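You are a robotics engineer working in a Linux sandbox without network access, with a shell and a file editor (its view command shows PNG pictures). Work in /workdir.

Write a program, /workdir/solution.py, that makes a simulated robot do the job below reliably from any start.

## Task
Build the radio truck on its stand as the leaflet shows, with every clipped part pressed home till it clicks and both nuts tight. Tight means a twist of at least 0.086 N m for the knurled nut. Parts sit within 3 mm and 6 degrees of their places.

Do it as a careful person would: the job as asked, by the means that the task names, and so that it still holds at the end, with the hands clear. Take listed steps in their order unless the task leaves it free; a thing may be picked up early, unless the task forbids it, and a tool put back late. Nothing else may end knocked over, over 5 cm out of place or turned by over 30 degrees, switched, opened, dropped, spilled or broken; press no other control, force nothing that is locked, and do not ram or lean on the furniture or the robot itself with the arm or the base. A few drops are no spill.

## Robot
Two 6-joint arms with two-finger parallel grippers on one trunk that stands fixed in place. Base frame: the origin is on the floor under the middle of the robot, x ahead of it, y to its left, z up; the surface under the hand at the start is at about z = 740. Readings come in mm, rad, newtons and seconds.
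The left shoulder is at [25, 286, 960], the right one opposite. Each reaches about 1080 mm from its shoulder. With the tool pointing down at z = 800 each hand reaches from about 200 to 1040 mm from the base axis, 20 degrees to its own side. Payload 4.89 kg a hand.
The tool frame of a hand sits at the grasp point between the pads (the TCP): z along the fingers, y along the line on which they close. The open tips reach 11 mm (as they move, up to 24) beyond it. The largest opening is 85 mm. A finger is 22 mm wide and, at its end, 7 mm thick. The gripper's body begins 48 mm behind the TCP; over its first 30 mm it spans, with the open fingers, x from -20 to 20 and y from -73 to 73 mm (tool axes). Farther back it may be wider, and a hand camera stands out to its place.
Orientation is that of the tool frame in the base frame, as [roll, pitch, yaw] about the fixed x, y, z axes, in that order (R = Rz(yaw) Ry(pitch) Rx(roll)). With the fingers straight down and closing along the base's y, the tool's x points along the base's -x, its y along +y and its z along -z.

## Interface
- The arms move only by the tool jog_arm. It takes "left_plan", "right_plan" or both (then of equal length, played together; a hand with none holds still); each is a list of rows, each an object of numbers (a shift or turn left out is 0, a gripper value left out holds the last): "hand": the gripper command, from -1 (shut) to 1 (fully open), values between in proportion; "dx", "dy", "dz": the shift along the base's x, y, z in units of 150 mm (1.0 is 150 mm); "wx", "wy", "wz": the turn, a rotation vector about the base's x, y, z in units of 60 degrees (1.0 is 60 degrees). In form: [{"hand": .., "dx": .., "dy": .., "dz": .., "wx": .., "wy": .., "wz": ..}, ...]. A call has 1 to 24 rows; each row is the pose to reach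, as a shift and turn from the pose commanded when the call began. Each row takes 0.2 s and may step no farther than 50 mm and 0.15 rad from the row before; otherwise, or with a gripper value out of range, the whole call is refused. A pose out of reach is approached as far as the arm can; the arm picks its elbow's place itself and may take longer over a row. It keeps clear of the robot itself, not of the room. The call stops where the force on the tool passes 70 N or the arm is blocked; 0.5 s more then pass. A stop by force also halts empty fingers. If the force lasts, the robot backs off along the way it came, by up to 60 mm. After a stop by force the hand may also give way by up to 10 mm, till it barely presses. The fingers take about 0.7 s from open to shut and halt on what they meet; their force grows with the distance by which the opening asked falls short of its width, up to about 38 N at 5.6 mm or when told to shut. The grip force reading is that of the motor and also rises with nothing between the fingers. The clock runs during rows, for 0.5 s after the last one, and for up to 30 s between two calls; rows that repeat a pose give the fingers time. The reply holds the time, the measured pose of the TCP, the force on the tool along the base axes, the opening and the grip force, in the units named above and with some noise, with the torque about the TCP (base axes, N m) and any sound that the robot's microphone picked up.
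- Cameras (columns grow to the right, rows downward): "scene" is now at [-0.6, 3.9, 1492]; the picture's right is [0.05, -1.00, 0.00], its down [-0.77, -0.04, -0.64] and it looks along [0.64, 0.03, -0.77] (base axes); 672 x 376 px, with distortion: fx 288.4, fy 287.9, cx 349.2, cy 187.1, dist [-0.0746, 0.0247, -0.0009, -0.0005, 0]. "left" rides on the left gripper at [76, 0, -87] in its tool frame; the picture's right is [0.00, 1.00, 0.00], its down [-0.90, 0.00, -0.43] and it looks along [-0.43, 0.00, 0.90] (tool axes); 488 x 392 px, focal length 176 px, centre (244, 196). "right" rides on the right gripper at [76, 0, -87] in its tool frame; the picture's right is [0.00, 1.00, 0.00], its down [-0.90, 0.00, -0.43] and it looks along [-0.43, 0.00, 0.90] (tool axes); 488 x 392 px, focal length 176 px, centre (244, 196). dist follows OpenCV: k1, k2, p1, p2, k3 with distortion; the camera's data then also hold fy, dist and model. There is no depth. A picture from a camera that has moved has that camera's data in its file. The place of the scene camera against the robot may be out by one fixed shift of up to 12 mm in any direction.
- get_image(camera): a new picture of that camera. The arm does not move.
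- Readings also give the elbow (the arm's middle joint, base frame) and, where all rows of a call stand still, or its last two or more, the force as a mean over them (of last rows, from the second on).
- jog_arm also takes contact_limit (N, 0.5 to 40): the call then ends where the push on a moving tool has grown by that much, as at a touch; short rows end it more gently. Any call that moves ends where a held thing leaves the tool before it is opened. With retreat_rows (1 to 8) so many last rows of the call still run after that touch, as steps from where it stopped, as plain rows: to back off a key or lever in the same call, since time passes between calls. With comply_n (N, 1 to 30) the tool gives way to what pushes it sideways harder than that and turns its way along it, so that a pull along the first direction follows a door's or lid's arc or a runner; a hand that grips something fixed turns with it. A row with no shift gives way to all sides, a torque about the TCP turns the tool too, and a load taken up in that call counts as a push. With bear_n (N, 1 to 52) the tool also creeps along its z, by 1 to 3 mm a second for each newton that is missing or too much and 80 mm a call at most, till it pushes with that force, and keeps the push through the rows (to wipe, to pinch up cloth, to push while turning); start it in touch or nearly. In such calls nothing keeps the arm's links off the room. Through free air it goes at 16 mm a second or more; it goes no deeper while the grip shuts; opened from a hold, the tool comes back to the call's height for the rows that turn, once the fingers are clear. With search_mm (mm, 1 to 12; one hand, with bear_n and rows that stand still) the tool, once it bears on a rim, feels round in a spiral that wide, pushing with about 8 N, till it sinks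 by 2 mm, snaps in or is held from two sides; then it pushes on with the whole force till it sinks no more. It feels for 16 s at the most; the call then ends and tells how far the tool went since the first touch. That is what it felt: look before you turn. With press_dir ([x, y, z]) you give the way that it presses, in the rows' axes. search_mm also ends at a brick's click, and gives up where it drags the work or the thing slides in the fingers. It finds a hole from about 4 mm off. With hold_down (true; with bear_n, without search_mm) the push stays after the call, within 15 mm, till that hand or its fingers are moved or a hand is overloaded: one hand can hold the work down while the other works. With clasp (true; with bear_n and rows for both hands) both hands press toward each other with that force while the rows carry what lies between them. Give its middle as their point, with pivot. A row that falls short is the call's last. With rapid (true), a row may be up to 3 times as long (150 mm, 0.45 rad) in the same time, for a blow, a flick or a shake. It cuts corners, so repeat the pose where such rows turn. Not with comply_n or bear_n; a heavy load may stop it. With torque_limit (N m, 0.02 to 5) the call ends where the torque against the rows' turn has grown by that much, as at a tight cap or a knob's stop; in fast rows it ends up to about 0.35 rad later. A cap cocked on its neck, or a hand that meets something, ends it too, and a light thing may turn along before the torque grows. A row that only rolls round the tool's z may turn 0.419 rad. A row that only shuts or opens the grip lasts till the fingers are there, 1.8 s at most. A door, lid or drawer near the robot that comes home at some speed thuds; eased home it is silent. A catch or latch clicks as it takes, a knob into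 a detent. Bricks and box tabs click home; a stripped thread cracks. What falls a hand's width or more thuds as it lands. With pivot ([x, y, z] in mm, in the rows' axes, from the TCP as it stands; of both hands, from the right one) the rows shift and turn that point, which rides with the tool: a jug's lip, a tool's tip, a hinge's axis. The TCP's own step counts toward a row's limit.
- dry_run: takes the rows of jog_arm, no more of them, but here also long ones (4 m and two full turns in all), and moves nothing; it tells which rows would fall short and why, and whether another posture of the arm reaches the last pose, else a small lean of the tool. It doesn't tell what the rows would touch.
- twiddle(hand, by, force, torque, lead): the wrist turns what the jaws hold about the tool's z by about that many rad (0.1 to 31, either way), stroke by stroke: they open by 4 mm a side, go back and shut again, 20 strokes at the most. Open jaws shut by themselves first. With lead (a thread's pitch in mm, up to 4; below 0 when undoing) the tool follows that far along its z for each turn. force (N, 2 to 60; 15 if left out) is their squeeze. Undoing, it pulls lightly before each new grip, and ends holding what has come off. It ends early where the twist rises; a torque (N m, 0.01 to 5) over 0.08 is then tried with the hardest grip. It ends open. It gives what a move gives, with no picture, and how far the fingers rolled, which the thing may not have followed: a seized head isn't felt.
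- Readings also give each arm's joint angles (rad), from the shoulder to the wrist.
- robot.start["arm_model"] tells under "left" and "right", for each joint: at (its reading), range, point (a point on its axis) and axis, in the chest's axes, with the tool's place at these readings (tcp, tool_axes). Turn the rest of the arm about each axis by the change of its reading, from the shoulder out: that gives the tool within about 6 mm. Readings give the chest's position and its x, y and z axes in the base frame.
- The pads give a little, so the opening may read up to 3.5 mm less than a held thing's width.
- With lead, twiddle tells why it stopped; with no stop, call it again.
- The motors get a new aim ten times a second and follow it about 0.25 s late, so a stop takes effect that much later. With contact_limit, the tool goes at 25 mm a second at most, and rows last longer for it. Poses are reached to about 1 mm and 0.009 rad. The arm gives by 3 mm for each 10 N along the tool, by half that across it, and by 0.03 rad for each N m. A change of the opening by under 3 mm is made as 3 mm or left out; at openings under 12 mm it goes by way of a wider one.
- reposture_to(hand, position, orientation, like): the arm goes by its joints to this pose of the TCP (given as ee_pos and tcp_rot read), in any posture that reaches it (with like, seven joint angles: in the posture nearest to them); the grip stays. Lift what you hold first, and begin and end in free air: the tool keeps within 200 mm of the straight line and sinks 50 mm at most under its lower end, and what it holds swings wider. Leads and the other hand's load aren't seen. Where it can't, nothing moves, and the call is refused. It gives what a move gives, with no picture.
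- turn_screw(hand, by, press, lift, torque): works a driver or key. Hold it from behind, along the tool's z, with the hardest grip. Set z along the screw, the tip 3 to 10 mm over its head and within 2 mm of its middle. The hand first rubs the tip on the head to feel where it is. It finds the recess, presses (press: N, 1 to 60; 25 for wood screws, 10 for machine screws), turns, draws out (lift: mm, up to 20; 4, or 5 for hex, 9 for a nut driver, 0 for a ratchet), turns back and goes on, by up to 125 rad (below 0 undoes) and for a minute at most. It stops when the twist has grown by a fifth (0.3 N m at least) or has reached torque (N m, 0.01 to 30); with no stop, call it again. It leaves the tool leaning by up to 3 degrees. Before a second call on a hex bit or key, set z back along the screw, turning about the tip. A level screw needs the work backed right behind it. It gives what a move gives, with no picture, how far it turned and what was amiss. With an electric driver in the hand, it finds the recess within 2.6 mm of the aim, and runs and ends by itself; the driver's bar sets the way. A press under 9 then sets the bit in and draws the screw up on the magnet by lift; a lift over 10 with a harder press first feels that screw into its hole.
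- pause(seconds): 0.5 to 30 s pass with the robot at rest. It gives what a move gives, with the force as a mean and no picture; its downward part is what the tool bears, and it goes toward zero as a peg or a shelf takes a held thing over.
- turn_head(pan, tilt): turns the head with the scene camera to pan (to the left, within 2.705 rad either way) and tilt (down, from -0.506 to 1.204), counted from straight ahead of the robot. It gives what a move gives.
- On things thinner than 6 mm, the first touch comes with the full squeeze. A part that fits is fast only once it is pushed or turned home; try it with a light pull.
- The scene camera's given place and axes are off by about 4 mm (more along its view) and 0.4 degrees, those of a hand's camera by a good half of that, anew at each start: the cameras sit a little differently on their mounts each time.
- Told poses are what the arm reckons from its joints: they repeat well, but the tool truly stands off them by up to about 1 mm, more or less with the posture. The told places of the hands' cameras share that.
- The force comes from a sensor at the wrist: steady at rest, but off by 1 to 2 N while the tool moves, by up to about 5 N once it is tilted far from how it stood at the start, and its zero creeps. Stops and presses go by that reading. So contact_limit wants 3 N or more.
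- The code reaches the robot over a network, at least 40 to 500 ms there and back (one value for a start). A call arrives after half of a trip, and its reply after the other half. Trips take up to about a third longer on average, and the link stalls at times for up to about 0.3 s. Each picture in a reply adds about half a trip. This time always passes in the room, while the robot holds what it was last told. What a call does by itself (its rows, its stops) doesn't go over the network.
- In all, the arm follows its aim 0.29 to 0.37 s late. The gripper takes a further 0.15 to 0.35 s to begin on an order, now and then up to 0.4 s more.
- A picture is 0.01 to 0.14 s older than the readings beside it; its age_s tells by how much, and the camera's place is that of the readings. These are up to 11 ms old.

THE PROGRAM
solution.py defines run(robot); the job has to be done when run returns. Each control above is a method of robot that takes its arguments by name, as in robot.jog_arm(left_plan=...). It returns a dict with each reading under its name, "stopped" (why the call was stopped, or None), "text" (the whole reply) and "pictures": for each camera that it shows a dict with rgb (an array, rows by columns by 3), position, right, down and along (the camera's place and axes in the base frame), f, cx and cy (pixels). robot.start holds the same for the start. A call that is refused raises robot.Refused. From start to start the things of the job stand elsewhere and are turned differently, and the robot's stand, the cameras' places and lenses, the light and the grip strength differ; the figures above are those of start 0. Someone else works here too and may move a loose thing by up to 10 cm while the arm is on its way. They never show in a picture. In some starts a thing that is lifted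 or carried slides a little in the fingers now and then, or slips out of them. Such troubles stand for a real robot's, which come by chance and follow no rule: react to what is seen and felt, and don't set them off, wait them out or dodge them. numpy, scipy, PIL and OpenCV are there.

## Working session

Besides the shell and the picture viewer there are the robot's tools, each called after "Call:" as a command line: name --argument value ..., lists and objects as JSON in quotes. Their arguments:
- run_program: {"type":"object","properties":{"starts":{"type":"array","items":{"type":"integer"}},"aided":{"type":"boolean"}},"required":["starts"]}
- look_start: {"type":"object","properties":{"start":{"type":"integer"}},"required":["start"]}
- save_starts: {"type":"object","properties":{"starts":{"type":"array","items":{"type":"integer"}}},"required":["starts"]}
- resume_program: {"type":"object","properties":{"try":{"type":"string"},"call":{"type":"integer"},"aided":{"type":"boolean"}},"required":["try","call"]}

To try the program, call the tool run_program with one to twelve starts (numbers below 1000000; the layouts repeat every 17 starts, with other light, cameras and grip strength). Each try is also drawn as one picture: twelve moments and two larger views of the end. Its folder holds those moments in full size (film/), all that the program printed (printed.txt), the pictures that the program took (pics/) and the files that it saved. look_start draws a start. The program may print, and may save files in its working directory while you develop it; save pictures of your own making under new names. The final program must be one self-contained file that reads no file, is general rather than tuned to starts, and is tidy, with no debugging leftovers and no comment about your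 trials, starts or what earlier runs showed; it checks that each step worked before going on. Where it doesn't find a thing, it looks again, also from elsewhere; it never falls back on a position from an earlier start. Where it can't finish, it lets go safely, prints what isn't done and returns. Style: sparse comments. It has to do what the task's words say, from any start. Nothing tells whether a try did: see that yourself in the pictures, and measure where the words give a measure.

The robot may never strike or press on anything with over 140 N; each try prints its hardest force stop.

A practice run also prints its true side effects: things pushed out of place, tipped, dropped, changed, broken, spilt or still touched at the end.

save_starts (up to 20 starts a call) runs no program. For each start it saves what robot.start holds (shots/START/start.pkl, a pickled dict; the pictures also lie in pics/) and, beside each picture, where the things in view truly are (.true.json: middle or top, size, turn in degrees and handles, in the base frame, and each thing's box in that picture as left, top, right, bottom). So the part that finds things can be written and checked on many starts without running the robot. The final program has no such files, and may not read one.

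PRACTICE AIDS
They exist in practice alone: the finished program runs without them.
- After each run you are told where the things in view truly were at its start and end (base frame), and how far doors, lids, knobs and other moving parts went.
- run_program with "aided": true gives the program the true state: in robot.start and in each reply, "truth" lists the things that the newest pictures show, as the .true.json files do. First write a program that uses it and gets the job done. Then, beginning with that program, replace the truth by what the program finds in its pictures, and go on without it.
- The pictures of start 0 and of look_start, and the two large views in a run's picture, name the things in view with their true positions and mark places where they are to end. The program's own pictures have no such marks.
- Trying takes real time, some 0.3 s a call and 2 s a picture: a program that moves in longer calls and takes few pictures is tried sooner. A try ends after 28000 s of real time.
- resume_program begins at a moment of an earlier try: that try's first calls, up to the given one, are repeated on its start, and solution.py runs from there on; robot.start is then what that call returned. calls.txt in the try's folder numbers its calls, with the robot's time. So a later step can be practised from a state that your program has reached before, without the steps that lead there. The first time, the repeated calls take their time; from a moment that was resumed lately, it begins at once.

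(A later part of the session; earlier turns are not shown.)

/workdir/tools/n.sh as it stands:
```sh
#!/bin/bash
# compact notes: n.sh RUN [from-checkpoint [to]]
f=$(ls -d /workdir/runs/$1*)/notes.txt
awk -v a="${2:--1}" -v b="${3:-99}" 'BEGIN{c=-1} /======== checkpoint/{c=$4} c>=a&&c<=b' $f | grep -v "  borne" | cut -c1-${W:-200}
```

```bash
cd /workdir; cat src/d_arm.py src/e_scene.py src/b4_parts.py
```

```text
# ---------------------------------------------------------------- the arms

DOWN = turn(EY, 180)
WIDEST, ROWS = 85.3, 22


class Trouble(Exception):
    """A step did not go as planned; it can be tried anew."""


class Stuck(Exception):
    """The job cannot go on."""


# What a hand holds, where in the tool's frame, and how wide it is between the pads.
Load = collections.namedtuple('Load', 'thing held width')


class Arm:
    def __init__(self, robot, name, sounds):
        self.robot, self.name, self.sounds = robot, name, sounds
        self.side = 1 if name == 'left' else -1
        model = robot.start['arm_model'][name]
        chest = pose(robot.start['chest position'], np.transpose(robot.start['chest axes']))
        self.moving = [i for i, (low, high) in enumerate(model['range']) if high > low]
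        self.zero, self.limits = np.array(model['at'])[self.moving], np.array(model['range'])[self.moving]
        self.points = apply(chest, np.array(model['point'])[self.moving])
        self.axes = unit(np.array(model['axis'])[self.moving] @ chest[:3, :3].T)
        self.home = chest @ pose(model['tcp'], Rotation.from_matrix(np.transpose(model['tool_axes'])).as_matrix())
        self.mount, self.load, self.lost, self.balked = np.zeros(6), None, None, []
        self.parking = upright((340, 400 * self.side, 1270))
        self.read(robot.start)
        self.aim = self.tool

    def read(self, reply):
        def reading(key):
            return np.array(reply[f'{self.name}_{key}'], float)

        self.tool = pose(reading('ee_pos'), Rotation.from_euler('xyz', reading('tcp_rot')).as_matrix())
        self.joints, self.force = reading('joint angles')[self.moving], reading('wrist_force')
        self.opening, self.stopped = float(reading('opening')), reply['stopped']

    def ask(self, control, **arguments):
        try:
            reply = getattr(self.robot, control)(**arguments)
        except self.robot.Refused as refusal:
            raise Trouble(f'the robot refused a move: {refusal}') from refusal
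        self.read(reply)
        self.sounds.update(sound for line in reply['text'].splitlines() if line.startswith('heard') for sound in ('snap', 'pop') if sound in line)
        return reply

    def chain(self, joints):
        """The tool's pose and the joints' points and axes."""
        moved, points, axes = np.eye(4), [], []
        for point, axis, turned in zip(self.points, self.axes, rotation(self.axes * (joints - self.zero)[:, None])):
            points.append(apply(moved, point))
            axes.append(moved[:3, :3] @ axis)
            moved = moved @ pose(point - turned @ point, turned)
        return moved @ self.home, np.array(points), np.array(axes)

    def solve(self, goal, joints=None):
        """The joint angles for a pose of the tool, with the arm's posture kept; None where there are none."""
        joints = (self.zero if joints is None else joints).copy()
        for _ in range(25):
            tool, points, axes = self.chain(joints)
            twist = (swing(tool[:3, 2], goal[:3, 2]) @ tool[:3, :3]).T @ goal[:3, :3]
            roll = np.arctan2(twist[1, 0], twist[0, 0])
            joints[5] += roll * (axes[5] @ tool[:3, 2])
            error = difference(goal, tool @ turn(EZ, np.degrees(roll)))
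            if np.linalg.norm(error * (1, 1, 1, 300, 300, 300)) < 0.3:
                joints[5] = (joints[5] + np.pi) % (2 * np.pi) - np.pi
                inside = (joints > self.limits[:, 0] + 0.04).all() and (joints < self.limits[:, 1] - 0.04).all()
                folded = joints[2] > 2.76 - 0.45 * max(0, joints[3] - 4.1) or joints[3] + joints[4] > 6.2
                return joints if inside and not folded and joints[2] > 0.3 and 0.4 < joints[4] < np.pi - 0.4 else None
            step = np.linalg.lstsq(np.c_[np.cross(axes, tool[:3, 3] - points), axes].T, error, rcond=None)[0]
            joints += step / max(1, abs(step).max() / 0.5)
        return None

    def line(self, start, goal):
        """Poses along a straight line, turning the way that the joints allow."""
        first, last = self.solve(start), self.solve(goal)
        small = np.linalg.norm(difference(goal, start)[3:]) < 0.5
        if not small and (first is None or last is None):
            raise Trouble('a pose is out of reach')
        for count in itertools.count(max(1, int(np.ceil(distance(start, goal) / 45)))):
            shares = np.arange(1, count + 1) / count
            poses = [nudged(start, share * difference(goal, start)) for share in shares]
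            if not small:
                for share, between in zip(shares[:-1], poses):
                    between[:3, :3] = self.chain(first + share * (last - first))[0][:3, :3]
            if max(np.linalg.norm(difference(a, b)[3:]) for a, b in itertools.pairwise([start] + poses)) < 0.14:
                return poses

    def rows(self, poses, **grip):
        """The poses as the rows of a plan; a turn goes on past the half without jumping round."""
        steps = np.array([difference(p, self.aim) for p in poses])
        for last, turned in itertools.pairwise(steps[:, 3:]):
            if last @ turned < -4:
                turned *= 1 - 2 * np.pi / np.linalg.norm(turned)
        steps /= np.repeat((150, np.pi / 3), 3)
        return {f'{self.name}_plan': [dict(zip(('dx', 'dy', 'dz', 'wx', 'wy', 'wz'), step.tolist()), **grip) for step in steps]}

    def can_follow(self, poses):
        try:
            return len(poses) < 4 or 'fall short' not in self.robot.dry_run(**self.rows(poses[::-1 - (len(poses) - 1) // ROWS][::-1]))['text']
        except self.robot.Refused:
            return False

    def shuns(self, tool):
        """Whether the arm has lately failed to get to such a pose."""
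        return any(distance(tool, other) < 70 and angle(tool[:3, 2], other[:3, 2]) < 20 for other in self.balked)

    def follow(self, poses, opening=None, rest=0, **options):
        """Moves through the poses and stays at the last for some rows; returns why it stopped, if it did."""
        poses = poses + poses[-1:] * rest
        grip = {} if opening is None else {'hand': float(np.clip(2 * opening / WIDEST - 1, -1, 1))}
        for first in range(0, len(poses), ROWS):
            self.ask('jog_arm', **self.rows(poses[first:first + ROWS], **grip), **options)
            self.aim = poses[first:first + ROWS][-1]
            if np.linalg.norm(difference(self.tool, self.aim) * (1, 1, 1, 90, 90, 90)) > 4 or self.stopped or 'bear_n' in options:
                note('  off aim', difference(self.tool, self.aim) * [1, 1, 1, 57, 57, 57], self.force) if not self.stopped and 'bear_n' not in options else 0
                self.aim = self.tool
            if self.load and (self.opening < max(self.load.width - 4.5, 0.7 * self.load.width) or 'left the tool' in (self.stopped or '')):
                self.lost, self.load = self.load.thing, None
                raise Trouble(f'the {self.lost.kind} has slipped in the fingers')
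            if self.stopped:
                break
        return self.stopped

    def move(self, goal, opening=None, rest=0, **options):
        return self.follow(self.line(self.aim, goal), opening, rest, **options)

    def rise(self, height):
        self.move(shift(z=height) @ self.aim, rest=1)
        self.aim = self.tool

    def settle(self, goal):
        """In free air: steers the measured pose onto the goal."""
        self.move(goal, rest=1)
        error = difference(goal, self.tool)
        if np.linalg.norm(error[:3]) > 1.2 or np.linalg.norm(error[3:]) > 0.015:
            self.aim = self.tool
            self.move(goal, rest=1)
            note('settled', error * [1, 1, 1, 57, 57, 57], difference(self.tool, goal) * [1, 1, 1, 57, 57, 57])

    def bear(self, force, rest=4, **options):
        self.follow([self.aim], rest=rest, bear_n=force, press_dir=[0, 0, -1], **options)

    def grip(self, opening):
        self.follow([self.aim], opening)

    def look(self):
        return View(self.robot.get_image(camera=self.name)['pictures'][self.name], self.mount, self.tool, self.opening)


def upright(position, yaw=0.0, tilt=0.0):
    """The tool pointing down; a tilt leans it so that its camera comes lower and looks flatter."""
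    return pose(position) @ turn(EZ, yaw) @ turn(EY, -tilt) @ DOWN


def viewpoint(target, yaw, tilt, height, aside=0):
    """The pose from which the camera, at this height above the target, sees it just beyond the fingers."""
    tool = upright((0, 0, 0), yaw, tilt)
    sight = tool[:3, :3] @ (-0.27, np.tan(np.radians(aside)), 1)
    return pose(target + sight * height / sight[2] - apply(tool, CAMERA[:3, 3])) @ tool


# ---------------------------------------------------------------- what stands where, and the ways between

class Thing:
    def __init__(self, kind, place):
        self.kind, self.solid, self.place = kind, SOLIDS[kind], place
        self.turns, self.examined = KINDS[kind].turns, False
        self.bumps, self.misses = [], 0

    @property
    def middle(self):
        return apply(self.place, self.solid.middle)

    def resembles(self, other):
        return self.kind == other.kind and np.linalg.norm(self.middle - other.middle) < 12

    def move_to(self, place):
        """Of the poses that look like this one, takes that nearest to the last."""
        self.place = max(place @ KINDS[self.kind].turns, key=lambda same: (same[:3, :3] * self.place[:3, :3]).sum())


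def uprightness(thing):
    return (thing.place @ thing.turns)[:, 2, 2].max()


def levelled(place):
    return pose(place[:3, 3], swing(place[:3, 2], EZ) @ place[:3, :3])


class Scene:
    """The places of the room and of the stand's board are given by where the chassis belongs in them."""

    def __init__(self, truck):
        self.set_up(truck)
        self.walls = room_solid((-260, 260), 175)
        self.loose, self.fitted, self.mistaken, self.busy_hand = [], {}, [], []
        self.fallen, self.stale = set(), False

    def set_up(self, truck):
        self.truck, self.table = truck, truck[2, 3] + TABLE
        self.room = self.board = levelled(truck)

    def floor(self, points):
        local = (points[..., :2] - self.board[:2, 3]) @ self.board[:2, :2]
        return self.table + (BOARD_TOP - TABLE) * ((local > BOARD_SPAN[0]) & (local < BOARD_SPAN[1])).all(-1)

    def relief(self, obstacles, centre, reach=90):
        """The height of all that stands round a point, as a function of points."""
        steps = np.arange(-reach, reach + 0.1, 1.5)
        origins = np.stack(np.meshgrid(centre[0] + steps, centre[1] + steps, [self.table + 160], indexing='ij'), -1).reshape(-1, 3)
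        tops = self.floor(origins)
        for solid, place in obstacles:
            corners = apply(place, solid.corners)
            over = np.nonzero(((origins > corners.min(0)) & (origins < corners.max(0)))[:, :2].all(1))[0]
            depth, _ = solid.cast(apply(inverse(place), origins[over]), np.tile(-place[2, :3], (len(over), 1)))
            tops[over] = np.maximum(tops[over], origins[over, 2] - depth)

        def height(points):
            cells = ((points[..., :2] - origins[0, :2]) / 1.5 + 0.5).astype(int)
            inside = ((cells >= 0) & (cells < len(steps))).all(-1)
            return np.where(inside, tops[(cells[..., 0] * len(steps) + cells[..., 1]) * inside], self.table)

        return height

    def deck(self):
        """The floor for what has fallen onto the truck."""
        return self.relief(self.built() + [(FIXTURES, self.board)], self.truck[:3, 3], 240)

    def over_truck(self, points):
        return (abs(apply(inverse(self.board), points)[..., :2]) < (150, 66)).all(-1)

    def on_truck(self, thing):
        return self.over_truck(thing.middle) and apply(thing.place, thing.solid.corners)[:, 2].min() > self.floor(thing.middle) + 8

    def wanted(self):
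        return collections.Counter(step.kind for step in STEPS if step not in self.fitted)

    def built(self):
        """The truck so far; the places of fitted things count from the chassis."""
        return [(SOLIDS['chassis'], self.truck)] + [(thing.solid, self.truck @ thing.place) for thing in self.fitted.values()]

    def assembly(self):
        """The truck so far as one solid."""
        return Solid([(apply(inverse(self.truck) @ place, points), colour) for solid, place in self.built() for points, colour in solid.pieces], 3)

    def obstacles(self, without=None):
        fixed = [(self.walls, self.room), (NEIGHBOURS, self.room), (FIXTURES, self.board)]
        return fixed + self.built() + self.busy_hand + [(thing.solid, thing.place) for thing in self.loose if thing is not without]

    def doubts(self, thing):
        """How often such a thing has been looked for here in vain."""
        return sum(map(thing.resembles, self.mistaken))

    def round_about(self, thing):
        """What may hide a loose thing."""
        near = self.obstacles(thing)[2:]
        return [(solid, place) for solid, place in near if np.linalg.norm(apply(place, solid.middle) - thing.middle) < solid.radius + 90]


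def top(solid, place):
    """No point of the solid lies higher than this."""
    return place[2, :3] @ solid.middle + abs(place[2, :3]) @ (solid.high - solid.middle) + place[2, 3]


def clearance(solid, place, obstacles, within=15.0):
    lowest = apply(place, solid.corners)[:, 2].min()
    for other, other_place in obstacles:
        if top(other, other_place) > lowest - within:
            within = gap(solid, place, other, other_place, within)
            if within < 0:
                break
    return within


def arm_clearance(arm, tool, scene):
    """How far the forearm and wrist stay from everything and from the parked hand, beyond a margin; negative out of reach."""
    joints = arm.solve(tool)
    if joints is None:
        return -99.0
    _, _, elbow, wrist, knuckle, flange = arm.chain(joints)[1]
    outward, last = unit(wrist - knuckle), flange - 100 * tool[:3, 2]
    balls = np.vstack([np.linspace(elbow, wrist, 5), elbow + 60 * outward, wrist + 25 * outward,
                       knuckle + 0.2 * (knuckle - last), last, last - 25 * tool[:3, 2], flange])
    tall = [(solid, place) for solid, place in scene.obstacles() if top(solid, place) > balls[:, 2].min() - 70]
    parked = arm.parking[:3, 3] * (1, -1, 1) + np.outer((20, 100, 180), EZ)
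    return min([np.linalg.norm(balls[:, None] - parked, axis=2).min() - 110] + [solid.depth(apply(inverse(place), balls)).min() for solid, place in tall]) - 56


def at_height(tool, height):
    return shift(z=max(0.0, height - tool[2, 3])) @ tool


def routes(start, goal, table):
    """Corners to pass: first straight up, across and down, ever higher; then detours through the open middle."""
    for height in [0] + list(table + np.arange(110, 420, 40)):
        yield [at_height(start, height), at_height(goal, height)]
    for _ in range(60):
        first, last = (shift(z=RANDOM.uniform(0, 120)) @ tool for tool in (start, goal))
        near = (start, goal)[RANDOM.integers(2)]
        yield [first, pose((RANDOM.uniform(400, 650), near[1, 3] * RANDOM.uniform(0.3, 1), table + RANDOM.uniform(130, 330)), near[:3, :3]), last]


def ways(arm, scene, goal, opening):
    """Lists of poses that lead to the goal and keep the arm, the hand and its load clear."""
    carried = [(gripper(round(opening)), np.eye(4))] + ([(arm.load.thing.solid, arm.load.held)] if arm.load else [])
    obstacles = scene.obstacles()

    def room_at(tool):
        return min(clearance(solid, tool @ place, obstacles) for solid, place in carried)

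    def passable(tool, margin):
        aside = [np.linalg.norm(tool[:2, 3] - end[:2, 3]) for end, _, _ in ends]
        lowest = min(apply(tool @ place, solid.corners)[:, 2].min() for solid, place in carried)
        if min(aside) > 40 and lowest < scene.table + 82:
            return False
        return room_at(tool) >= min([margin] + [room - 0.5 + away * margin / 80 for (_, room, _), away in zip(ends, aside)])

    ends = [(end, room_at(end), arm_clearance(arm, end, scene)) for end in (arm.aim, goal)]
    least = min(0, ends[0][2]) - 4
    for margin in (12, 4):
        for corners in routes(arm.aim, goal, scene.table):
            try:
                way = [p for a, b in itertools.pairwise([arm.aim] + corners + [goal]) if not np.allclose(a, b) for p in arm.line(a, b)]
            except Trouble:
                continue
            between = [nudged(a, share * difference(b, a)) for a, b in itertools.pairwise([arm.aim] + way) for share in (1 / 3, 2 / 3, 1)]
            if all(passable(tool, margin) for tool in between) and all(arm_clearance(arm, tool, scene) > least for tool in way):
                yield way or [goal]


# ---------------------------------------------------------------- how each kind of part may lie, and where it is taken

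# A part looks the same after any of its turns; its ups are the directions in it that may point up at rest.
Kind = collections.namedtuple('Kind', 'colours turns ups pinches')
# The jaws close along the axis to the width; the fingertips go about so deep past the point. One with a cost is for moving only.
Pinch = collections.namedtuple('Pinch', 'axis width point depth cost', defaults=(0,))


def leaning(degrees):
    return np.cos(np.radians(degrees)) * EZ + np.sin(np.radians(degrees)) * EX


def turns(x=1, y=1, z=1):
    return np.array([turn(EX, 360 * i / x) @ turn(EY, 360 * j / y) @ turn(EZ, 360 * k / z) for i, j, k in np.ndindex(x, y, z)])


KINDS = {
    'body': Kind([YELLOW], turns(), [EZ], [Pinch(EY, 56, (0, 0, 18), 12)]),
    'geared axle': Kind([BLACK], turns(y=24), [EZ], [Pinch(EY, 24.7, (0, 51.6 * side, 20), 4) for side in BOTH]),
    'plain axle': Kind([BLACK], turns(y=24, z=2), [EZ], [Pinch(EY, 18.7, (0, 48.6 * side, 20), 4) for side in BOTH]),
    'spoiler': Kind([RED], turns(), [EZ, leaning(45), leaning(-45), -EZ],
                    [Pinch(EX, 30, (0, 0, 24), 8)] + [Pinch(EY, 2, (0, 45 * side, 28), 2, 1) for side in BOTH]),
    'battery': Kind([BLUE], turns(z=2), [EZ, EY, -EZ], [Pinch(EY, 32, (0, 0, 3), 6), Pinch(EX, 62, (0, 0, 0), 3, 3)]),
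    'keeper': Kind([BLUE], turns(z=2), [EZ, leaning(57), leaning(126), -EZ],
                   [Pinch(EY, 32, (0, 0, 7), 3), Pinch(EX, 10, (0, 0, 7), 3, 1), Pinch(EY, 69, (0, 0, -1), 4, 2)]),
    'bumper': Kind([ORANGE], turns(x=2, z=2), [EZ, EX], [Pinch(EY, 58, (0, 0, 2), 5), Pinch(EX, 17, (0, 0, 2), 5), Pinch(EZ, 16, (0, 0, 0), 3, 2)]),
    'servo': Kind([PURPLE], turns(), [EZ, EY, -EY, EX, -EX], [Pinch(EY, 12, (0, 0, -1), 7), Pinch(EX, 23, (0, 0, -3), 2, 1)]),
    'receiver': Kind([GREEN], turns(z=2), [EZ, EY, EX, -EZ],
                     [Pinch(EY, 16, (0, 0, 2), 2.7), Pinch(EX, 26, (0, 0, 0), 1, 2), Pinch(EZ, 16, (0, 0, 0), 1, 2)]),
    'motor': Kind([METAL, YELLOW], turns(y=24), [EZ, EY, -EY], [Pinch(EY, 42, (0, 0, 0), 5), Pinch(EX, 24, (0, -3, 0), 6, 2)]),
    'strap': Kind([BLACK], turns(z=2), [EZ, EY, -EZ], [Pinch(EY, 7, (0, 0, 8), 3.5), Pinch(EX, 32, (0, 0, 8), 2, 3)]),
    'lamp bar': Kind([BLACK], turns(x=2), [EZ, EX, -EX],
                     [Pinch(EY, 50, (0, 0, 1), 4), Pinch(EX, 12, (0.5, 0, 1), 4, 3), Pinch(EZ, 12, (0, 0, 0), 3, 2)]),
    'nut': Kind([RED], turns(x=2, z=24), [EZ, EX], [Pinch(EY, 15.6, (0, 0, 2), 3)]),
    'stopper': Kind([BLACK], turns(z=24), [EZ, EX], [Pinch(EY, 14, (0, 0, 2), 5)]),
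    'aerial': Kind([BLACK], turns(z=24), [EX], [Pinch(EY, 8.2, (0, 0, 23), 5)]),
}
AERIAL_HOLDER = shift(255.5, 17.3, -26)

# The leaflet's order: the part, its place on the chassis, how far it slides down into its seat, how far above the seat
# it may rest before it is pressed, and the force (N) with which a clipped part is pressed while it is still held.
@dataclasses.dataclass(eq=False)
class Step:
    kind: str
    seat: np.ndarray
    entry: float
    catch: float
    force: int = 0


DECK = 44.0
STEPS = [
    Step('motor', shift(-68, 0.7, 13), 14, 3.5, 26),
    Step('geared axle', shift(-87.7, 0, 13.5), 18, 4),
    Step('plain axle', shift(85.3, 0, 13.5), 18, 4),
    Step('keeper', shift(-88, 0, 27.7), 13, 3.5, 26),
    Step('keeper', shift(85, 0, 27.7), 13, 3.5, 26),
    Step('receiver', shift(55, 15, 8), 6, 2.2, 20),
    Step('servo', shift(55, -15.7, 15), 6, 3, 20),
    Step('battery', shift(-8, 0, 9), 8, 2),
    Step('strap', shift(-8, 0, 18), 16, 3),
    Step('nut', shift(-47, 0, 27.5), 9, 2.5),
    Step('nut', shift(31, 0, 27.5), 9, 2.5),
    Step('bumper', shift(-129, 0, 8), 10, 4, 20),
    Step('bumper', shift(129, 0, 8), 10, 4, 20),
    Step('body', shift(0, 0, DECK), 30, 3),
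    Step('stopper', shift(-106, 0, DECK + 6.7), 10, 4.5, 11),
    Step('stopper', shift(104, 0, DECK + 6.7), 10, 4.5, 11),
    Step('aerial', shift(66, 27, DECK - 2), 12, 6, 20),
    Step('lamp bar', shift(4, 0, DECK + 35), 8, 4, 20),
    Step('spoiler', shift(-76, 0, DECK), 8, 4, 20),
]
```

```bash
cd /workdir; cp -r src /tmp/src_043; cat src/b1_models.py src/b2_gripper.py src/b3_bench.py; cat dev/rec.py dev/full.py dev/res.py; cat tools/ed.py
```

```text
# ---------------------------------------------------------------- the kit; x to the truck's front, y to its left

BOTH = (-1, 1)
THIN = 0.15


def sided(span, side):
    return side * span[0], side * span[1]


def post(x, y, profile, colour=GREY):
    return rod('z', (x, y), profile, colour, 12)


def spot(x, y, z, radius, colour):
    return tube('z', (x, y), (z - THIN, z + THIN), radius, colour, 12)


def brackets(x, y, half_x, half_y, arm, height):
    pieces = []
    for end in BOTH:
        pieces.append(box(np.add(x, sided((half_x, half_x + 2), end)), (y - half_y - 2, y + half_y + 2), (0, height), GREY))
        pieces += [box(np.add(x, sided((half_x - arm, half_x), end)), np.add(y, sided((half_y, half_y + 2), side)), (0, height), GREY) for side in BOTH]
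    return pieces


def chassis_pieces():
    pieces = [slab(138, 34, 10, (-2.6, 0), GREY), hull([(x, y, z) for x, y in ((110, -7), (110, 7), (118.5, 0)) for z in (0, THIN)], WHITE)]
    for side in BOTH:
        pieces.append(box((-76, 73), sided((31.4, 34), side), (0, 10.6), GREY))
        for x in (-88, 85):
            pieces.append(box((x - 3.3, x + 3.3), sided((24, 34), side), (0, 11.4), GREY))
            pieces += [hull([(x + end * (7.65 + a * (4.35 - cut)), side * (29 + b * (5 - cut)), z)
                             for a in BOTH for b in BOTH for z, cut in ((0, 0), (25.5, 0), (27.5, 1.1))], GREY) for end in BOTH]
        pieces += [post(129 * end, 15 * side, [(0, 2.3), (9, 2.3)]) for end in BOTH]
    pieces += brackets(-8, 0, 31.6, 16.6, 14, 5) + brackets(55, 15, 13.6, 8.7, 6, 3) + brackets(55, -15.7, 12.1, 6.6, 5, 4)
    for x in (-106, 104):
        pieces += [post(x, 0, [(0, 4), (42, 4)]), post(x, 0, [(42, 2.5), (53, 2.5)])]
    for x in (-47, 31):
        pieces += [post(x, 0, [(0, 4), (18, 4)]), post(x, 0, [(18, 1.8), (33, 1.8)], ANY)]
    return pieces


def axle_pieces(outer, geared):
    pieces = [tube('y', (0, 0), (-35, 35), 2.8, ANY, 12), tube('y', (0, 0), (-12, 12), 4.8, BLACK, 12)]
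    for side in BOTH:
        pieces += [rod('y', (0, 0), [(side * 39.3, 27), (side * 42, 29.6), (side * (outer - 3), 29.6), (side * outer, 27)], BLACK, 24),
                   tube('y', (0, 0), sided((39.1, outer + THIN), side), 18, ANY),
                   tube('y', (0, 0), sided((34.4, 39), side), 4.3, BLACK, 12)]
    if geared:
        pieces.append(tube('y', (0, 0), (15, 21), 13, WHITE))
    return pieces


def motor_pieces():
    return [rod('y', (0, 0), [(-15.5, 12), (9.5, 12), (11, 10.5)], METAL), tube('y', (0, 0), (-20.5, -15.5), 12, RED),
            tube('y', (0, 0), (-21, -20.5), 11.5, ANY), tube('y', (0, 0), (11, 15), 1.2, ANY, 8), tube('y', (0, 0), (15, 21), 8.5, YELLOW)]


def keeper_pieces():
    pieces = [box(11.5, 34.5, (0, 2.5), BLUE), box(5, 16, (2.5, 11.5), BLUE)]
    for side in BOTH:
        pieces += [box(7, sided((32, 34.5), side), (-7, 0), BLUE), box(3, sided((24, 32), side), (-11.5, 0), BLUE)]
    return pieces


def servo_pieces():
    return [box(11.5, 6, (-15, 7), PURPLE), tube('z', (5.5, 0), (7, 11), 5.5, PURPLE), tube('z', (5.5, 0), (11, 13), 2.3, WHITE, 12),
            box((-8, 9), 2, (13, 14.7), WHITE)]


def receiver_pieces():
    return [box(13, 8, 8, GREEN)] + [box((x - 1, x + 1), 5.5, (8, 8 + THIN), HOLE) for x in (-8, -4, 4, 8)]


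def battery_pieces():
    return [box(31, 16, 9, BLUE), box(27.5, 13, (9, 9 + THIN), WHITE)]


def strap_pieces():
    return [slab(46, 7, 5, (0, 3), BLACK), box(16, 3.5, (3, 13), BLACK)] + [spot(39 * side, 0, z, 2.5, ANY) for side in BOTH for z in (0, 3)]


def nut_pieces():
    return [tube('z', (0, 0), (-6.3, 6.3), 7.8, RED)] + [spot(0, 0, 6.3 * side, 2.4, HOLE) for side in BOTH]


def bumper_pieces():
    return [slab(8.5, 29, 6, (-8, 8), ORANGE)] + [spot(0, 15 * side, 8 * end, 2.6, HOLE) for side in BOTH for end in BOTH]


def body_pieces():
    def pane(points, out):
        return hull([np.add(p, lift * np.array(out)) for p in points for lift in (-1, 0.3)], BLACK)

    cab = [(x, side * 28, z) for side in BOTH for x, z in ((-36, 0), (46, 0), (-32, 29), (22, 29))]
    pieces = [slab(118, 38, 14, (-24.5, 0), YELLOW), hull(cab, YELLOW), box((52, 92), 13, (0, 1.5), YELLOW),
              pane([(x, side * 26, z) for side in BOTH for x, z in ((42.5, 4.2), (24, 26.6))], (0.77, 0, 0.64)),
              box((118, 118.3), 13, (-17, -5), BLACK), post(66, 27, [(0, 4.5), (10, 4.5)], BLACK)]
    pieces += [spot(x, 0, 0, 2.9, BLACK) for x in (-106, 104)]
    for side in BOTH:
        pieces += [post(-76, 18 * side, [(0, 2), (7, 2)], YELLOW), post(4, 15 * side, [(29, 2), (36, 2)], YELLOW),
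                   pane([(x, side * 28, z) for x, z in ((-24, 5), (38, 5), (20, 25), (-24, 25))], (0, side, 0)),
                   box(100, sided((38, 38.2), side), (-11, -8), BLACK)]
    return pieces


def spoiler_pieces():
    pieces = [box(15, 44, (22, 25), RED), box((-15, -13), 44, (25, 31), RED)]
    for side in BOTH:
        pieces += [box(17, sided((44, 46), side), (19, 34), RED), post(0, 18 * side, [(0, 5), (22, 5)], RED)]
    return pieces


def lamp_bar_pieces():
    return [box(5.5, 25, 6, BLACK)] + [tube('x', (y, 0), (5.5, 6.5), 4, WHITE, 12) for y in (-18, -6, 6, 18)] + [
        spot(0, 15 * side, 6 * end, 2.4, HOLE) for side in BOTH for end in BOTH]


def stopper_pieces():
    return [rod('z', (0, 0), [(-6.7, 7), (4.9, 7), (6.1, 4), (6.7, 1)], BLACK), spot(0, 0, -6.7, 2.8, HOLE)]


def aerial_pieces():
    return [post(0, 0, [(0, 2), (13, 2)], WHITE), post(0, 0, [(13, 4.1), (29, 4.1)], BLACK), post(0, 0, [(29, 1.6), (118.5, 1.6)], WHITE),
            post(0, 0, [(118.5, 2.5), (125, 2.5)], RED)]


SOLIDS = {
    'chassis': Solid(chassis_pieces(), 3),
    'geared axle': Solid(axle_pieces(64, True), 3),
    'plain axle': Solid(axle_pieces(58, False), 3),
    'motor': Solid(motor_pieces()), 'keeper': Solid(keeper_pieces()), 'servo': Solid(servo_pieces()), 'receiver': Solid(receiver_pieces()),
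    'battery': Solid(battery_pieces()), 'strap': Solid(strap_pieces()), 'nut': Solid(nut_pieces()), 'bumper': Solid(bumper_pieces()),
    'body': Solid(body_pieces(), 3), 'spoiler': Solid(spoiler_pieces()), 'lamp bar': Solid(lamp_bar_pieces()), 'stopper': Solid(stopper_pieces()), 'aerial': Solid(aerial_pieces()),
}


# ---------------------------------------------------------------- the gripper, in the tool frame

def finger_tip(opening):
    return np.sqrt(57.5 ** 2 - (opening / 2 - 5.65) ** 2) - 33


@functools.cache
def gripper(opening):
    def link(half_x, joints, side):
        ring = np.radians(np.arange(22.5, 360, 45))
        return hull([(x, side * (y + 6.3 * np.cos(a)), z + 6.3 * np.sin(a)) for x in (-half_x, half_x) for y, z in joints for a in ring], BLACK)

    pad, tip = opening / 2, finger_tip(opening)
    swung = 0.51 - np.arcsin((pad - 5.65) / 57.5)
    inner, outer, crank = (pad + 7.5, tip - 44.5), (pad + 25.5, tip - 51), (30.6 + 32 * np.cos(swung), -83.5 + 32 * np.sin(swung))
    pieces = []
    for side in BOTH:
        pieces += [box(11, sided((pad, pad + 7), side), (tip - 37.5, tip), BLACK),
                   hull([(x, side * (pad + y), tip - z) for x in (-7, 7) for y, z in ((7, 6), (13, 9), (14.5, 44), (7, 44))], BLACK),
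                   link(13.5, (inner, outer), side), link(17, (inner, (13.2, -77.5)), side), link(16, (outer, crank), side)]
    pieces += [hull([(a * x, b * y, z) for a in BOTH for b in BOTH for x, y, z in ((13, 21, -48), (18, 38, -66), (20, 42, -100))], BLACK),
               tube('z', (0, 0), (-200, -95), 40, BLACK, 12), box((-57, -36), 17, (-123, -84), BLACK),
               hull([(x, y, z) for y in (-16, 16) for x, z in ((38, -125), (38, -112), (62, -90), (90, -77), (100, -98), (70, -112))], BLACK)]
    return Solid(pieces, 6)


PADS = Solid([box((-11.3, 10.7), sided((42.6, 49.6), side), (-26.5, 10), BLACK) for side in BOTH], 1)


# ---------------------------------------------------------------- the workplace, seen from the chassis on its stand

TABLE, BOARD_TOP = -41.0, -27.0
BOARD_SPAN = np.array([(-449, -128), (449, 172)])


def easel(x, foot):
    return hull([(end, y, z) for end in x for y, z in ((foot, TABLE), (foot + 156, 230), (foot + 220, TABLE))], WHITE)


def room_solid(leaflet_span, leaflet_foot):
    return Solid([box((-900, 1500), (-900, 900), (-80, TABLE), WOOD), box((-900, -610), (-900, 900), (TABLE, 1200), GREY),
                  box((-900, 1500), (375, 900), (TABLE, 1200), GREY), box((295, 1500), (265, 400), (185, 255), WHITE),
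                  easel(leaflet_span, leaflet_foot), easel((590, 1060), 158)], 40)


def fixture_pieces():
    def block(x, y, height):
        return box(x, y, (BOARD_TOP, BOARD_TOP + height), WOOD)

    pieces = [box(*BOARD_SPAN.T, (TABLE, BOARD_TOP), WOOD), block((241, 270), (3, 31), 15)]
    pieces += [block((x - 3.5, x + 3.5), (32, 152), 3) for x in (-329, -290, -244, -205)]
    pieces += [block((-401, -366), (y - 3, y + 3), 12) for y in (25, 48)] + [block((x - 12, x + 12), (-68, -28), 10) for x in (-263, -205)]
    pieces += [block((383, 387), (y - 2, y + 2), 8) for y in (0, -36)]
    for side in BOTH:
        pieces += [block(sided((26, 50), side), 46, 23.6), block(sided((138.5, 150), side), 15, 31)]
        pieces += [block(sided((26, 50), side), sided((34.5, 46), end), 31) for end in BOTH]
    return pieces


FIXTURES = Solid(fixture_pieces(), 4)
NEIGHBOURS = Solid([box((485, 610), (-135, -65), (TABLE, 0), GREEN), box((488, 592), (-22, 22), (TABLE, -3), WHITE),
                    box((492, 558), (68, 108), (TABLE, 18), YELLOW)], 4)
LEAFLET = Solid([hull([(x, y + back, z - 36) for x in (-210, 210) for y, z in ((0, 0), (125, 216.5)) for back in (0, 3)], WHITE)], 8)

import warnings; warnings.simplefilter('ignore', UserWarning)
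import pickle, time, traceback, os, json, copy
np.set_printoptions(precision=1, suppress=True, linewidth=170)
LOG = []
NOTES = open('notes.txt', 'w')
def fmt(T): return f"{T[:3,3].round(1)} {Rotation.from_matrix(T[:3,:3]).as_euler('xyz',True).round(1)}"
def note(*a): print(f'[{COUNT[0]}]', *[' '.join(str(x).split()).replace('[ ', '[') for x in a], file=NOTES, flush=True)
COUNT = [0]
class Proxy:
    def __init__(self, robot): self.r = robot; self.start = robot.start; self.Refused = robot.Refused
    def __getattr__(self, name):
        f = getattr(self.r, name)
        def call(**kw):
            reply = f(**kw); COUNT[0] += 1; self.last = reply
            extra = {k: v for k, v in kw.items() if not k.endswith('_plan') and k not in ('camera', 'press_dir', 'hand')}
            lines = [l for l in reply['text'].split('\n') if l and not l.startswith(('left', 'right', 'time', 'chest', 'head', 'stopped', 'truth', 'hardest press', 'stops so far'))]
            if name == 'dry_run': lines = [l for l in reply['text'].split('\n') if 'short' in l]
            if name == 'get_image': lines = [l for l in lines if 'heard' in l]
            why = (reply['stopped'] or '').replace('the force on the tool changed by as much as was asked','').split('; the comm')[0][:200]
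            if why.startswith('stopped in row') and why.endswith('hand): '): why = ''
            if why or lines: note('   >', name, extra, why, '|', ' '.join(lines)[:600])
            return reply
        return call
_plain_look = Arm.look
def _look(self):
    view = _plain_look(self); reply = self.robot.last
    view.index = len(LOG)
    pic = dict(reply['pictures'][self.name]); pic['rgb'] = cv2.imencode('.png', np.asarray(pic['rgb']))[1]
    LOG.append(dict(hand=self.name, pic=pic, tool=self.tool, opening=self.opening, truth=reply.get('truth'), joints=self.joints, call=COUNT[0], state=state(K[0]) if K[0].scene else None))
    return view
Arm.look = _look
K = [None]
def _t(t): return (t.kind, t.place.copy(), t.examined, t.turns)
def _u(t): x = Thing(t[0], t[1]); x.examined = t[2]; x.turns = t[3] if len(t) > 3 else x.turns; return x
def state(k):
    sc = k.scene
    return dict(call=COUNT[0], truck=sc.truck, room=sc.room, board=sc.board, fallen=set(sc.fallen), table=sc.table, walls=sc.walls.pieces, loose=[_t(t) for t in sc.loose], fitted=[_t(t) for t in sc.fitted.values()], steps=[STEPS.index(s) for s in sc.fitted], mistaken=[_t(t) for t in sc.mistaken],
                arms=[{f: copy.copy(getattr(a, f)) for f in ('mount', 'aim', 'tool', 'joints', 'opening')} for a in k.arms], loads=[a.load and (_t(a.load.thing), a.load.held, a.load.width) for a in k.arms])
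def unstate(k, st):
    sc = k.scene = Scene(st['truck']); sc.room, sc.table, sc.walls = st['room'], st['table'], Solid(st['walls'], 40)
    sc.board, sc.fallen = st.get('board', st['room']), st.get('fallen', set())
    sc.loose, sc.fitted, sc.mistaken = ([_u(t) for t in st[key]] for key in ('loose', 'fitted', 'mistaken'))
    sc.fitted = dict(zip([STEPS[i] for i in st.get('steps', range(19))], sc.fitted)); k.surveys = 1
    for a, f, l in zip(k.arms, st['arms'], st['loads']): a.__dict__.update(f); a.load = l and Load(_u(l[0]), l[1], l[2])
def dump(k):
    pickle.dump(dict(log=LOG, mount={a.name: a.mount for a in k.arms}, start={key: v for key, v in k.arms[0].robot.start.items() if key != 'pictures'}), open('log.pkl', 'wb'))
def checkpoint(k, name):
    st = dict(state(k), start={key: v for key, v in k.arms[0].robot.start.items() if key != 'pictures'})
    pickle.dump(st, open(f'cp_{name}.pkl', 'wb')); note('======== checkpoint', name, STEPS[name].kind if name in range(len(STEPS)) else '', f'cpu {time.process_time():.0f}')
def restore(robot, path):
    st = pickle.load(open(path.split(':')[0], 'rb'))
    if ':' in path: st = dict(st['log'][int(path.split(':')[1])]['state'], start=st['start'])
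    COUNT[0] = st['call']
    robot.start = st['start']; k = K[0] = Builder(robot); unstate(k, st)
    return k
def go(k):
    try: k.build()
    except Exception: note('!! END', traceback.format_exc()[-900:])
    try: k.withdraw()
    except Exception: note('!! END', traceback.format_exc()[-900:])
    finally: print('undone', [s.kind for s in k.undone()]); note('DONE', [s.kind for s in k.undone()], f'cpu {time.process_time():.0f}'); dump(k)
def run(robot):
    K[0] = Builder(Proxy(robot)); go(K[0])
def run(robot):
    k = restore(Proxy(robot), open('/tmp/resume.txt').read().split()[0])
    exec(open('/tmp/resume.txt').read().split('\n', 1)[1])
    go(k)
def sub(p,*pairs):
    p='/workdir/'+p; s=open(p).read()
    for a,b in pairs:
        assert s.count(a)==1,(p,a,s.count(a)); s=s.replace(a,b)
    open(p,'w').write(s)
def cut(p,a,b,new):
    p='/workdir/'+p; s=open(p).read(); assert s.count(a)==1,(p,a,s.count(a)); i=s.index(a); j=s.index(b,i) if b else len(s)
    open(p,'w').write(s[:i]+new+s[j:])
```

```bash
cd /workdir; cat src/a_geometry.py | sed -n 1,213p; W=200 tools/n.sh 043_start127 9 11 | head -60
```

```text
"""Builds the radio truck on its stand, part by part, in the order of the leaflet."""
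import collections
import contextlib
import dataclasses
import functools
import itertools

import cv2
import numpy as np
from scipy.spatial import ConvexHull
from scipy.spatial.transform import Rotation

cv2.setNumThreads(1)

# ---------------------------------------------------------------- poses (4 x 4, mm)

EX, EY, EZ = np.eye(3)
RANDOM = np.random.default_rng(0)


def unit(v):
    return v / (np.linalg.norm(v, axis=-1, keepdims=True) + 1e-12)


def rotation(vector):
    return Rotation.from_rotvec(vector).as_matrix()


def rotvec(matrix):
    return Rotation.from_matrix(matrix).as_rotvec()


def pose(position=(0, 0, 0), axes=np.eye(3)):
    result = np.eye(4)
    result[:3, :3], result[:3, 3] = axes, position
    return result


def shift(x=0.0, y=0.0, z=0.0):
    return pose((x, y, z))


def turn(axis, degrees):
    return pose(axes=rotation(np.radians(degrees) * np.asarray(axis, float)))


def inverse(p):
    return pose(-p[:3, 3] @ p[:3, :3], p[:3, :3].T)


def apply(p, points):
    return points @ p[:3, :3].T + p[:3, 3]


def nudged(p, step):
    """The pose shifted by step[:3] and turned about its own origin by step[3:]."""
    return pose(p[:3, 3] + step[:3], rotation(step[3:6]) @ p[:3, :3])


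def difference(a, b):
    return np.r_[a[:3, 3] - b[:3, 3], rotvec(a[:3, :3] @ b[:3, :3].T)]


def distance(a, b):
    return float(np.linalg.norm(a[:3, 3] - b[:3, 3]))


def angle(u, v):
    return float(np.degrees(np.arccos(np.clip(unit(u) @ unit(v), -1, 1))))


def swing(u, v):
    """The shortest rotation that takes direction u to direction v."""
    axis = np.cross(u, v)
    if np.linalg.norm(axis) < 1e-6:
        axis = np.cross(u, EX if abs(u[0]) < 0.9 else EY)
    return rotation(unit(axis) * np.radians(angle(u, v)))


# ---------------------------------------------------------------- solids made of convex pieces

WOOD, BLACK, GREY, WHITE, RED, ORANGE, YELLOW, GREEN, BLUE, PURPLE, METAL, ANY, HOLE = range(13)


def box(x, y, z, colour):
    spans = [(-s, s) if np.isscalar(s) else s for s in (x, y, z)]
    return np.array(list(itertools.product(*spans)), float), colour


def rod(axis, at, profile, colour, sides=20):
    """A convex turned piece along an axis; the profile lists (height, radius)."""
    a = (np.arange(sides) + 0.5) * 2 * np.pi / sides
    rings = [np.c_[at[0] + r * np.cos(a), at[1] + r * np.sin(a), np.full(sides, h)] for h, r in profile]
    return np.vstack(rings)[:, {'x': [2, 0, 1], 'y': [0, 2, 1], 'z': [0, 1, 2]}[axis]], colour


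def tube(axis, at, span, radius, colour, sides=20):
    return rod(axis, at, [(span[0], radius), (span[1], radius)], colour, sides)


def slab(half_x, half_y, radius, z, colour):
    a = np.radians(np.linspace(0, 90, 5))
    corner = np.c_[half_x - radius + radius * np.cos(a), half_y - radius + radius * np.sin(a)]
    return np.array([(sx * x, sy * y, h) for x, y in corner for sx in (-1, 1) for sy in (-1, 1) for h in z]), colour


def hull(points, colour):
    return np.array(points, float), colour


class Solid:
    def __init__(self, pieces, spacing=2.0):
        self.pieces = pieces
        self.corners = np.vstack([points for points, _ in pieces])
        self.low, self.high = self.corners.min(0), self.corners.max(0)
        self.middle = (self.low + self.high) / 2
        self.radius = float(np.linalg.norm(self.corners - self.middle, axis=1).max())
        planes, owners, samples = [], [], []
        for index, (points, _) in enumerate(pieces):
            shell = ConvexHull(points)
            faces, face_of = np.unique(shell.equations.round(4) + 0.0, axis=0, return_inverse=True)
            planes.append(faces)
            owners += [index] * len(faces)
            for i, k in zip(*np.nonzero(face_of[shell.neighbors] > face_of[:, None])):
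                a, b = points[np.delete(shell.simplices[i], k)]
                length = np.linalg.norm(b - a)
                count = max(1, round(length / spacing))
                common = np.r_[(b - a) / length, faces[face_of[i], :3], faces[face_of[shell.neighbors[i, k]], :3], length / count]
                samples.append(np.c_[a + np.outer((np.arange(count) + 0.5) / count, b - a), np.tile(common, (count, 1))])
        self.planes = np.vstack(planes).astype(np.float32)
        self.owners = np.array(owners)
        self.first = np.searchsorted(self.owners, np.arange(len(pieces) + 1))
        self.colours = np.array([colour for _, colour in pieces])[self.owners]
        self.bounds = np.array([(points.min(0), points.max(0)) for points, _ in pieces], np.float32)
        self.edges = np.vstack(samples)
        self.probes = np.vstack([self.corners, self.edges[:, :3]])
        self.sharp = (self.edges[:, 6:9] * self.edges[:, 9:12]).sum(1) < 0.8

    def depth(self, points):
        """How far each point lies outside the solid (negative: inside)."""
        heights = self.planes[:, :3] @ points.T.astype(np.float32) + self.planes[:, 3:]
        return np.min([heights[a:b].max(0) for a, b in itertools.pairwise(self.first)], axis=0)

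    def skin(self):
        """Points spread evenly over the surface, in random order: places, normals, colours, and the whole area."""
        shells = [ConvexHull(points) for points, _ in self.pieces]
        corners = np.vstack([shell.points[shell.simplices] for shell in shells])
        normals = np.vstack([shell.equations[:, :3] for shell in shells])
        colours = np.concatenate([[colour] * len(shell.simplices) for shell, (_, colour) in zip(shells, self.pieces)])
        areas = np.linalg.norm(np.cross(corners[:, 1] - corners[:, 0], corners[:, 2] - corners[:, 0]), axis=1) / 2
        which = RANDOM.choice(len(areas), 3000, p=areas / areas.sum())
        points = np.einsum('nk,nkd->nd', RANDOM.dirichlet((1, 1, 1), len(which)), corners[which])
        bare = self.depth(points + 0.1 * normals[which]) > 0.05
        points, which = points[bare], which[bare]
        order, apart = [0], np.full(len(points), np.inf)
        marks = np.c_[points, normals[which] * 2]
        while len(order) < 500:
            apart = np.minimum(apart, np.linalg.norm(marks - marks[order[-1]], axis=1))
            order.append(int(apart.argmax()))
        return points[order].astype(np.float32), normals[which[order]].astype(np.float32), colours[which[order]], areas.sum() * bare.mean()

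    def cast(self, origin, rays):
        """For each ray, the multiple of it at which it meets the solid, and the face met (-1: none)."""
        rays = rays.astype(np.float32)
        origin = np.broadcast_to(origin, rays.shape).astype(np.float32)
        reach, face = np.full(len(rays), np.inf, np.float32), np.full(len(rays), -1)
        scale = 1 / np.where(rays == 0, np.float32(1e-9), rays)
        ends = [(self.bounds[:, side, :, None] - origin.T) * scale.T for side in (0, 1)]
        near, far = np.minimum(*ends).max(1), np.maximum(*ends).min(1)
        for index, passes in enumerate((near <= far) & (far > 0)):
            which = np.nonzero(passes & (near[index] < reach))[0]
            if len(which):
                planes = self.planes[self.first[index]:self.first[index + 1]]
                slope = planes[:, :3] @ rays[which].T + np.float32(1e-12)
                cut = -(planes[:, :3] @ origin[which].T + planes[:, 3:]) / slope
                entries = np.where(slope < 0, cut, -np.inf)
                entry = entries.max(0)
                met = (entry < np.where(slope > 0, cut, np.inf).min(0)) & (entry > 0) & (entry < reach[which])
                reach[which[met]], face[which[met]] = entry[met], self.first[index] + entries.argmax(0)[met]
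        return reach, face

    def outline(self, eye, width):
        """Edge points seen from the eye: place, direction across, length, and the faces on either side."""
        sight = self.edges[:, :3] - eye
        front_a, front_b = (self.edges[:, 6:9] * sight).sum(1) < 0, (self.edges[:, 9:12] * sight).sum(1) < 0
        edges = self.edges[(front_a != front_b) | (self.sharp & front_a)]
        sight = edges[:, :3] - eye
        depth = np.linalg.norm(sight, axis=1)
        across = np.cross(sight / depth[:, None], edges[:, 3:6])
        length, across = edges[:, 12] * np.linalg.norm(across, axis=1), unit(across)
        reach, face = self.cast(eye, np.vstack([sight - width * across, sight + width * across]))
        gap, face = (np.minimum(reach, 9).reshape(2, -1) - 1) * depth, face.reshape(2, -1)
        colour = np.where(face < 0, -1, self.colours[face])
        bent = (self.planes[face[0], :3] * self.planes[face[1], :3]).sum(1) < 0.8
        keep = (gap.min(0) > -1 - 6 * width) & (gap.min(0) < 1 + 6 * width)
        keep &= (colour[0] != colour[1]) | bent | (abs(gap[0] - gap[1]) > 6)
        flip = gap[0] > gap[1]
        across[flip], face[:, flip] = -across[flip], face[::-1, flip]
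        return edges[keep, :3], across[keep], length[keep], face[:, keep]


def gap(first, first_pose, second, second_pose, within=15.0):
    """The clearance between two solids, where it is less than the given limit."""
    relative = inverse(second_pose) @ first_pose
    least = within
    if np.linalg.norm(apply(relative, first.middle) - second.middle) < first.radius + second.radius + within:
        for a, b, move in ((first, second, relative), (second, first, inverse(relative))):
            points = apply(move, a.probes)
            points = points[((points > b.low - least) & (points < b.high + least)).all(1)]
            if len(points):
                least = min(least, float(b.depth(points).min()))
    return least
[453] ======== checkpoint 9 nut cpu 141
[462] examine nut [101, 102, 103] [124.7 -172. -34.4] [0. 0. -109.4] s0.70 m0.72 moved 1.9
[462] -- mount nut right [0. 0. 23.5] [180. 0. 0.] 15.6 1.9
[465] hover 104 [0.1 0.2 -0. 0. -0. 0. ] s0.64 l32 [0.7 0. ]
[468] gripped 15.9 15.6 [-0.3 0. 0.1] [-0.2 -1.5 -0.2]
[472] held 105 nut [-0.5 0. 0.1 -0. 0.1 0. ] s0.58 l26 [-0.2 0. ] first 0.00
[472] truck [-0.1 -0.2 -0. -0. -0. -0.1] s0.62 l1117
[474] touch [0. 0.8 -0.8] [-0.7 1. 6.4]
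[481] > twiddle {'by': 2.6, 'force': 15, 'torque': 0.125, 'lead': 0.05}  | fingers rolled: 2.601 strokes: 2
[485] > twiddle {'by': 2.6, 'force': 15, 'torque': 0.125, 'lead': 0.05}  | fingers rolled: 2.601 strokes: 2
[489] > twiddle {'by': 2.6, 'force': 15, 'torque': 0.125, 'lead': 0.05}  | fingers rolled: 2.601 strokes: 2
[493] > twiddle {'by': 2.6, 'force': 15, 'torque': 0.125, 'lead': 0.05}  | fingers rolled: 2.601 strokes: 2
[497] > twiddle {'by': 2.6, 'force': 15, 'torque': 0.125, 'lead': 0.05}  | fingers rolled: 2.601 strokes: 2
[501] > twiddle {'by': 2.6, 'force': 15, 'torque': 0.125, 'lead': 0.05}  | fingers rolled: 2.601 strokes: 2
[505] > twiddle {'by': 2.6, 'force': 15, 'torque': 0.125, 'lead': 0.05}  | fingers rolled: 2.601 strokes: 2
[509] > twiddle {'by': 2.6, 'force': 15, 'torque': 0.125, 'lead': 0.05}  | fingers rolled: 2.601 strokes: 2
[513] > twiddle {'by': 2.6, 'force': 15, 'torque': 0.125, 'lead': 0.05}  | fingers rolled: 2.601 strokes: 2
[517] > twiddle {'by': 2.6, 'force': 15, 'torque': 0.125, 'lead': 0.05}  | fingers rolled: 2.601 strokes: 2
[521] > twiddle {'by': 2.6, 'force': 15, 'torque': 0.125, 'lead': 0.05}  | fingers rolled: 2.601 strokes: 2
[525] > twiddle {'by': 2.6, 'force': 15, 'torque': 0.125, 'lead': 0.05}  | fingers rolled: 2.601 strokes: 2
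[529] > twiddle {'by': 2.6, 'force': 15, 'torque': 0.125, 'lead': 0.05}  | fingers rolled: 2.601 strokes: 2
[533] > twiddle {'by': 2.6, 'force': 15, 'torque': 0.125, 'lead': 0.05}  | fingers rolled: 2.601 strokes: 2
[537] > twiddle {'by': 2.6, 'force': 15, 'torque': 0.125, 'lead': 0.05} the twist at the wrist rose to the torque asked for | fingers rolled: 1.396 strokes: 3
[537] twiddled 1.396 [-47. 0.3 51.2] [179.9 0.2 -110.1] 24.3 [0.1 -0.9 -0.4]
[541] > twiddle {'by': 2.6, 'force': 15, 'torque': 0.125, 'lead': 0.05} the twist at the wrist rose to the torque asked for | fingers rolled: 0.017 strokes: 2
[541] twiddled 0.017 [-46.5 0. 50.8] [179.9 -0.1 -17.1] 24.3 [-0.2 -0.6 -0.2]
[542] rolled 37.8
[543] ======== checkpoint 10 nut cpu 147
[555] examine nut [106, 107, 108] [-16.2 95.6 -20.5] [-0. 0. 124.9] s0.60 m0.70 moved 1.8
[555] -- mount nut left [0. 0. 23.5] [180. 0. 0.] 15.6 1.8
[558] hover 109 [0.1 -0. -0. -0. -0. 0. ] s0.67 l32 [0.8 0. ]
[561] gripped 15.6 15.6 [0.3 0. 0.5] [0.1 -0.4 0.2]
[565] held 110 nut [-0.5 0. -0.4 0.1 -0.8 -0. ] s0.76 l26 [0.7 0. ] first 0.05
[565] truck [-0.5 0.6 -0.1 0. 0. 0. ] s0.54 l1063
[567] touch [-0.4 0.1 0.1] [-1.8 0.7 7.1]
[575] > twiddle {'by': 2.6, 'force': 15, 'torque': 0.125, 'lead': 0.05}  | fingers rolled: 2.601 strokes: 2
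[579] > twiddle {'by': 2.6, 'force': 15, 'torque': 0.125, 'lead': 0.05}  | fingers rolled: 2.601 strokes: 2
[583] > twiddle {'by': 2.6, 'force': 15, 'torque': 0.125, 'lead': 0.05}  | fingers rolled: 2.601 strokes: 2
[587] > twiddle {'by': 2.6, 'force': 15, 'torque': 0.125, 'lead': 0.05}  | fingers rolled: 2.601 strokes: 2
[591] > twiddle {'by': 2.6, 'force': 15, 'torque': 0.125, 'lead': 0.05}  | fingers rolled: 2.601 strokes: 2
[595] > twiddle {'by': 2.6, 'force': 15, 'torque': 0.125, 'lead': 0.05}  | fingers rolled: 2.601 strokes: 2
[599] > twiddle {'by': 2.6, 'force': 15, 'torque': 0.125, 'lead': 0.05}  | fingers rolled: 2.601 strokes: 2
[603] > twiddle {'by': 2.6, 'force': 15, 'torque': 0.125, 'lead': 0.05}  | fingers rolled: 2.601 strokes: 2
[607] > twiddle {'by': 2.6, 'force': 15, 'torque': 0.125, 'lead': 0.05}  | fingers rolled: 2.601 strokes: 2
[611] > twiddle {'by': 2.6, 'force': 15, 'torque': 0.125, 'lead': 0.05}  | fingers rolled: 2.601 strokes: 2
[615] > twiddle {'by': 2.6, 'force': 15, 'torque': 0.125, 'lead': 0.05}  | fingers rolled: 2.601 strokes: 2
[619] > twiddle {'by': 2.6, 'force': 15, 'torque': 0.125, 'lead': 0.05}  | fingers rolled: 2.601 strokes: 2
[623] > twiddle {'by': 2.6, 'force': 15, 'torque': 0.125, 'lead': 0.05} it has come off its thread and is still held | heard: pop fingers rolled: 1.047 strokes: 2
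[623] twiddled 1.047 [30.9 -0.5 50.5] [179.8 0. -148.8] 15.6 [0. 0.2 1.6]
[627] > twiddle {'by': 2.6, 'force': 15, 'torque': 0.125, 'lead': 0.05}  | fingers rolled: 2.601 strokes: 2
[631] > twiddle {'by': 2.6, 'force': 15, 'torque': 0.125, 'lead': 0.05}  | fingers rolled: 2.601 strokes: 2
[635] > twiddle {'by': 2.6, 'force': 15, 'torque': 0.125, 'lead': 0.05} the twist at the wrist rose to the torque asked for | fingers rolled: 0.157 strokes: 2
[635] twiddled 0.157 [30.5 -0.4 51.1] [179.9 0.1 126.8] 24.3 [-0.4 -0.8 1. ]
[636] rolled 37.6
[637] ======== checkpoint 11 bumper cpu 153
[648] examine bumper [111, 112, 113] [169.9 97.6 -19. ] [0. 0. -95.9] s0.84 m0.91 moved 0.5
[648] -- mount bumper right [0. 0. 16.5] [180. 0. 180.] 58 1.8
[651] hover 114 [0.1 0.2 -0.1 -0. -0.1 0. ] s0.88 l91 [0.9 0. ]
[654] gripped 57.9 58 [-0.1 -0. 0.1] [0.1 -1.7 0. ]
[658] held 115 bumper [-0.4 -0. 0.9 0.2 -0.3 0.1] s0.79 l102 [0.6 0. ] first 0.00
```

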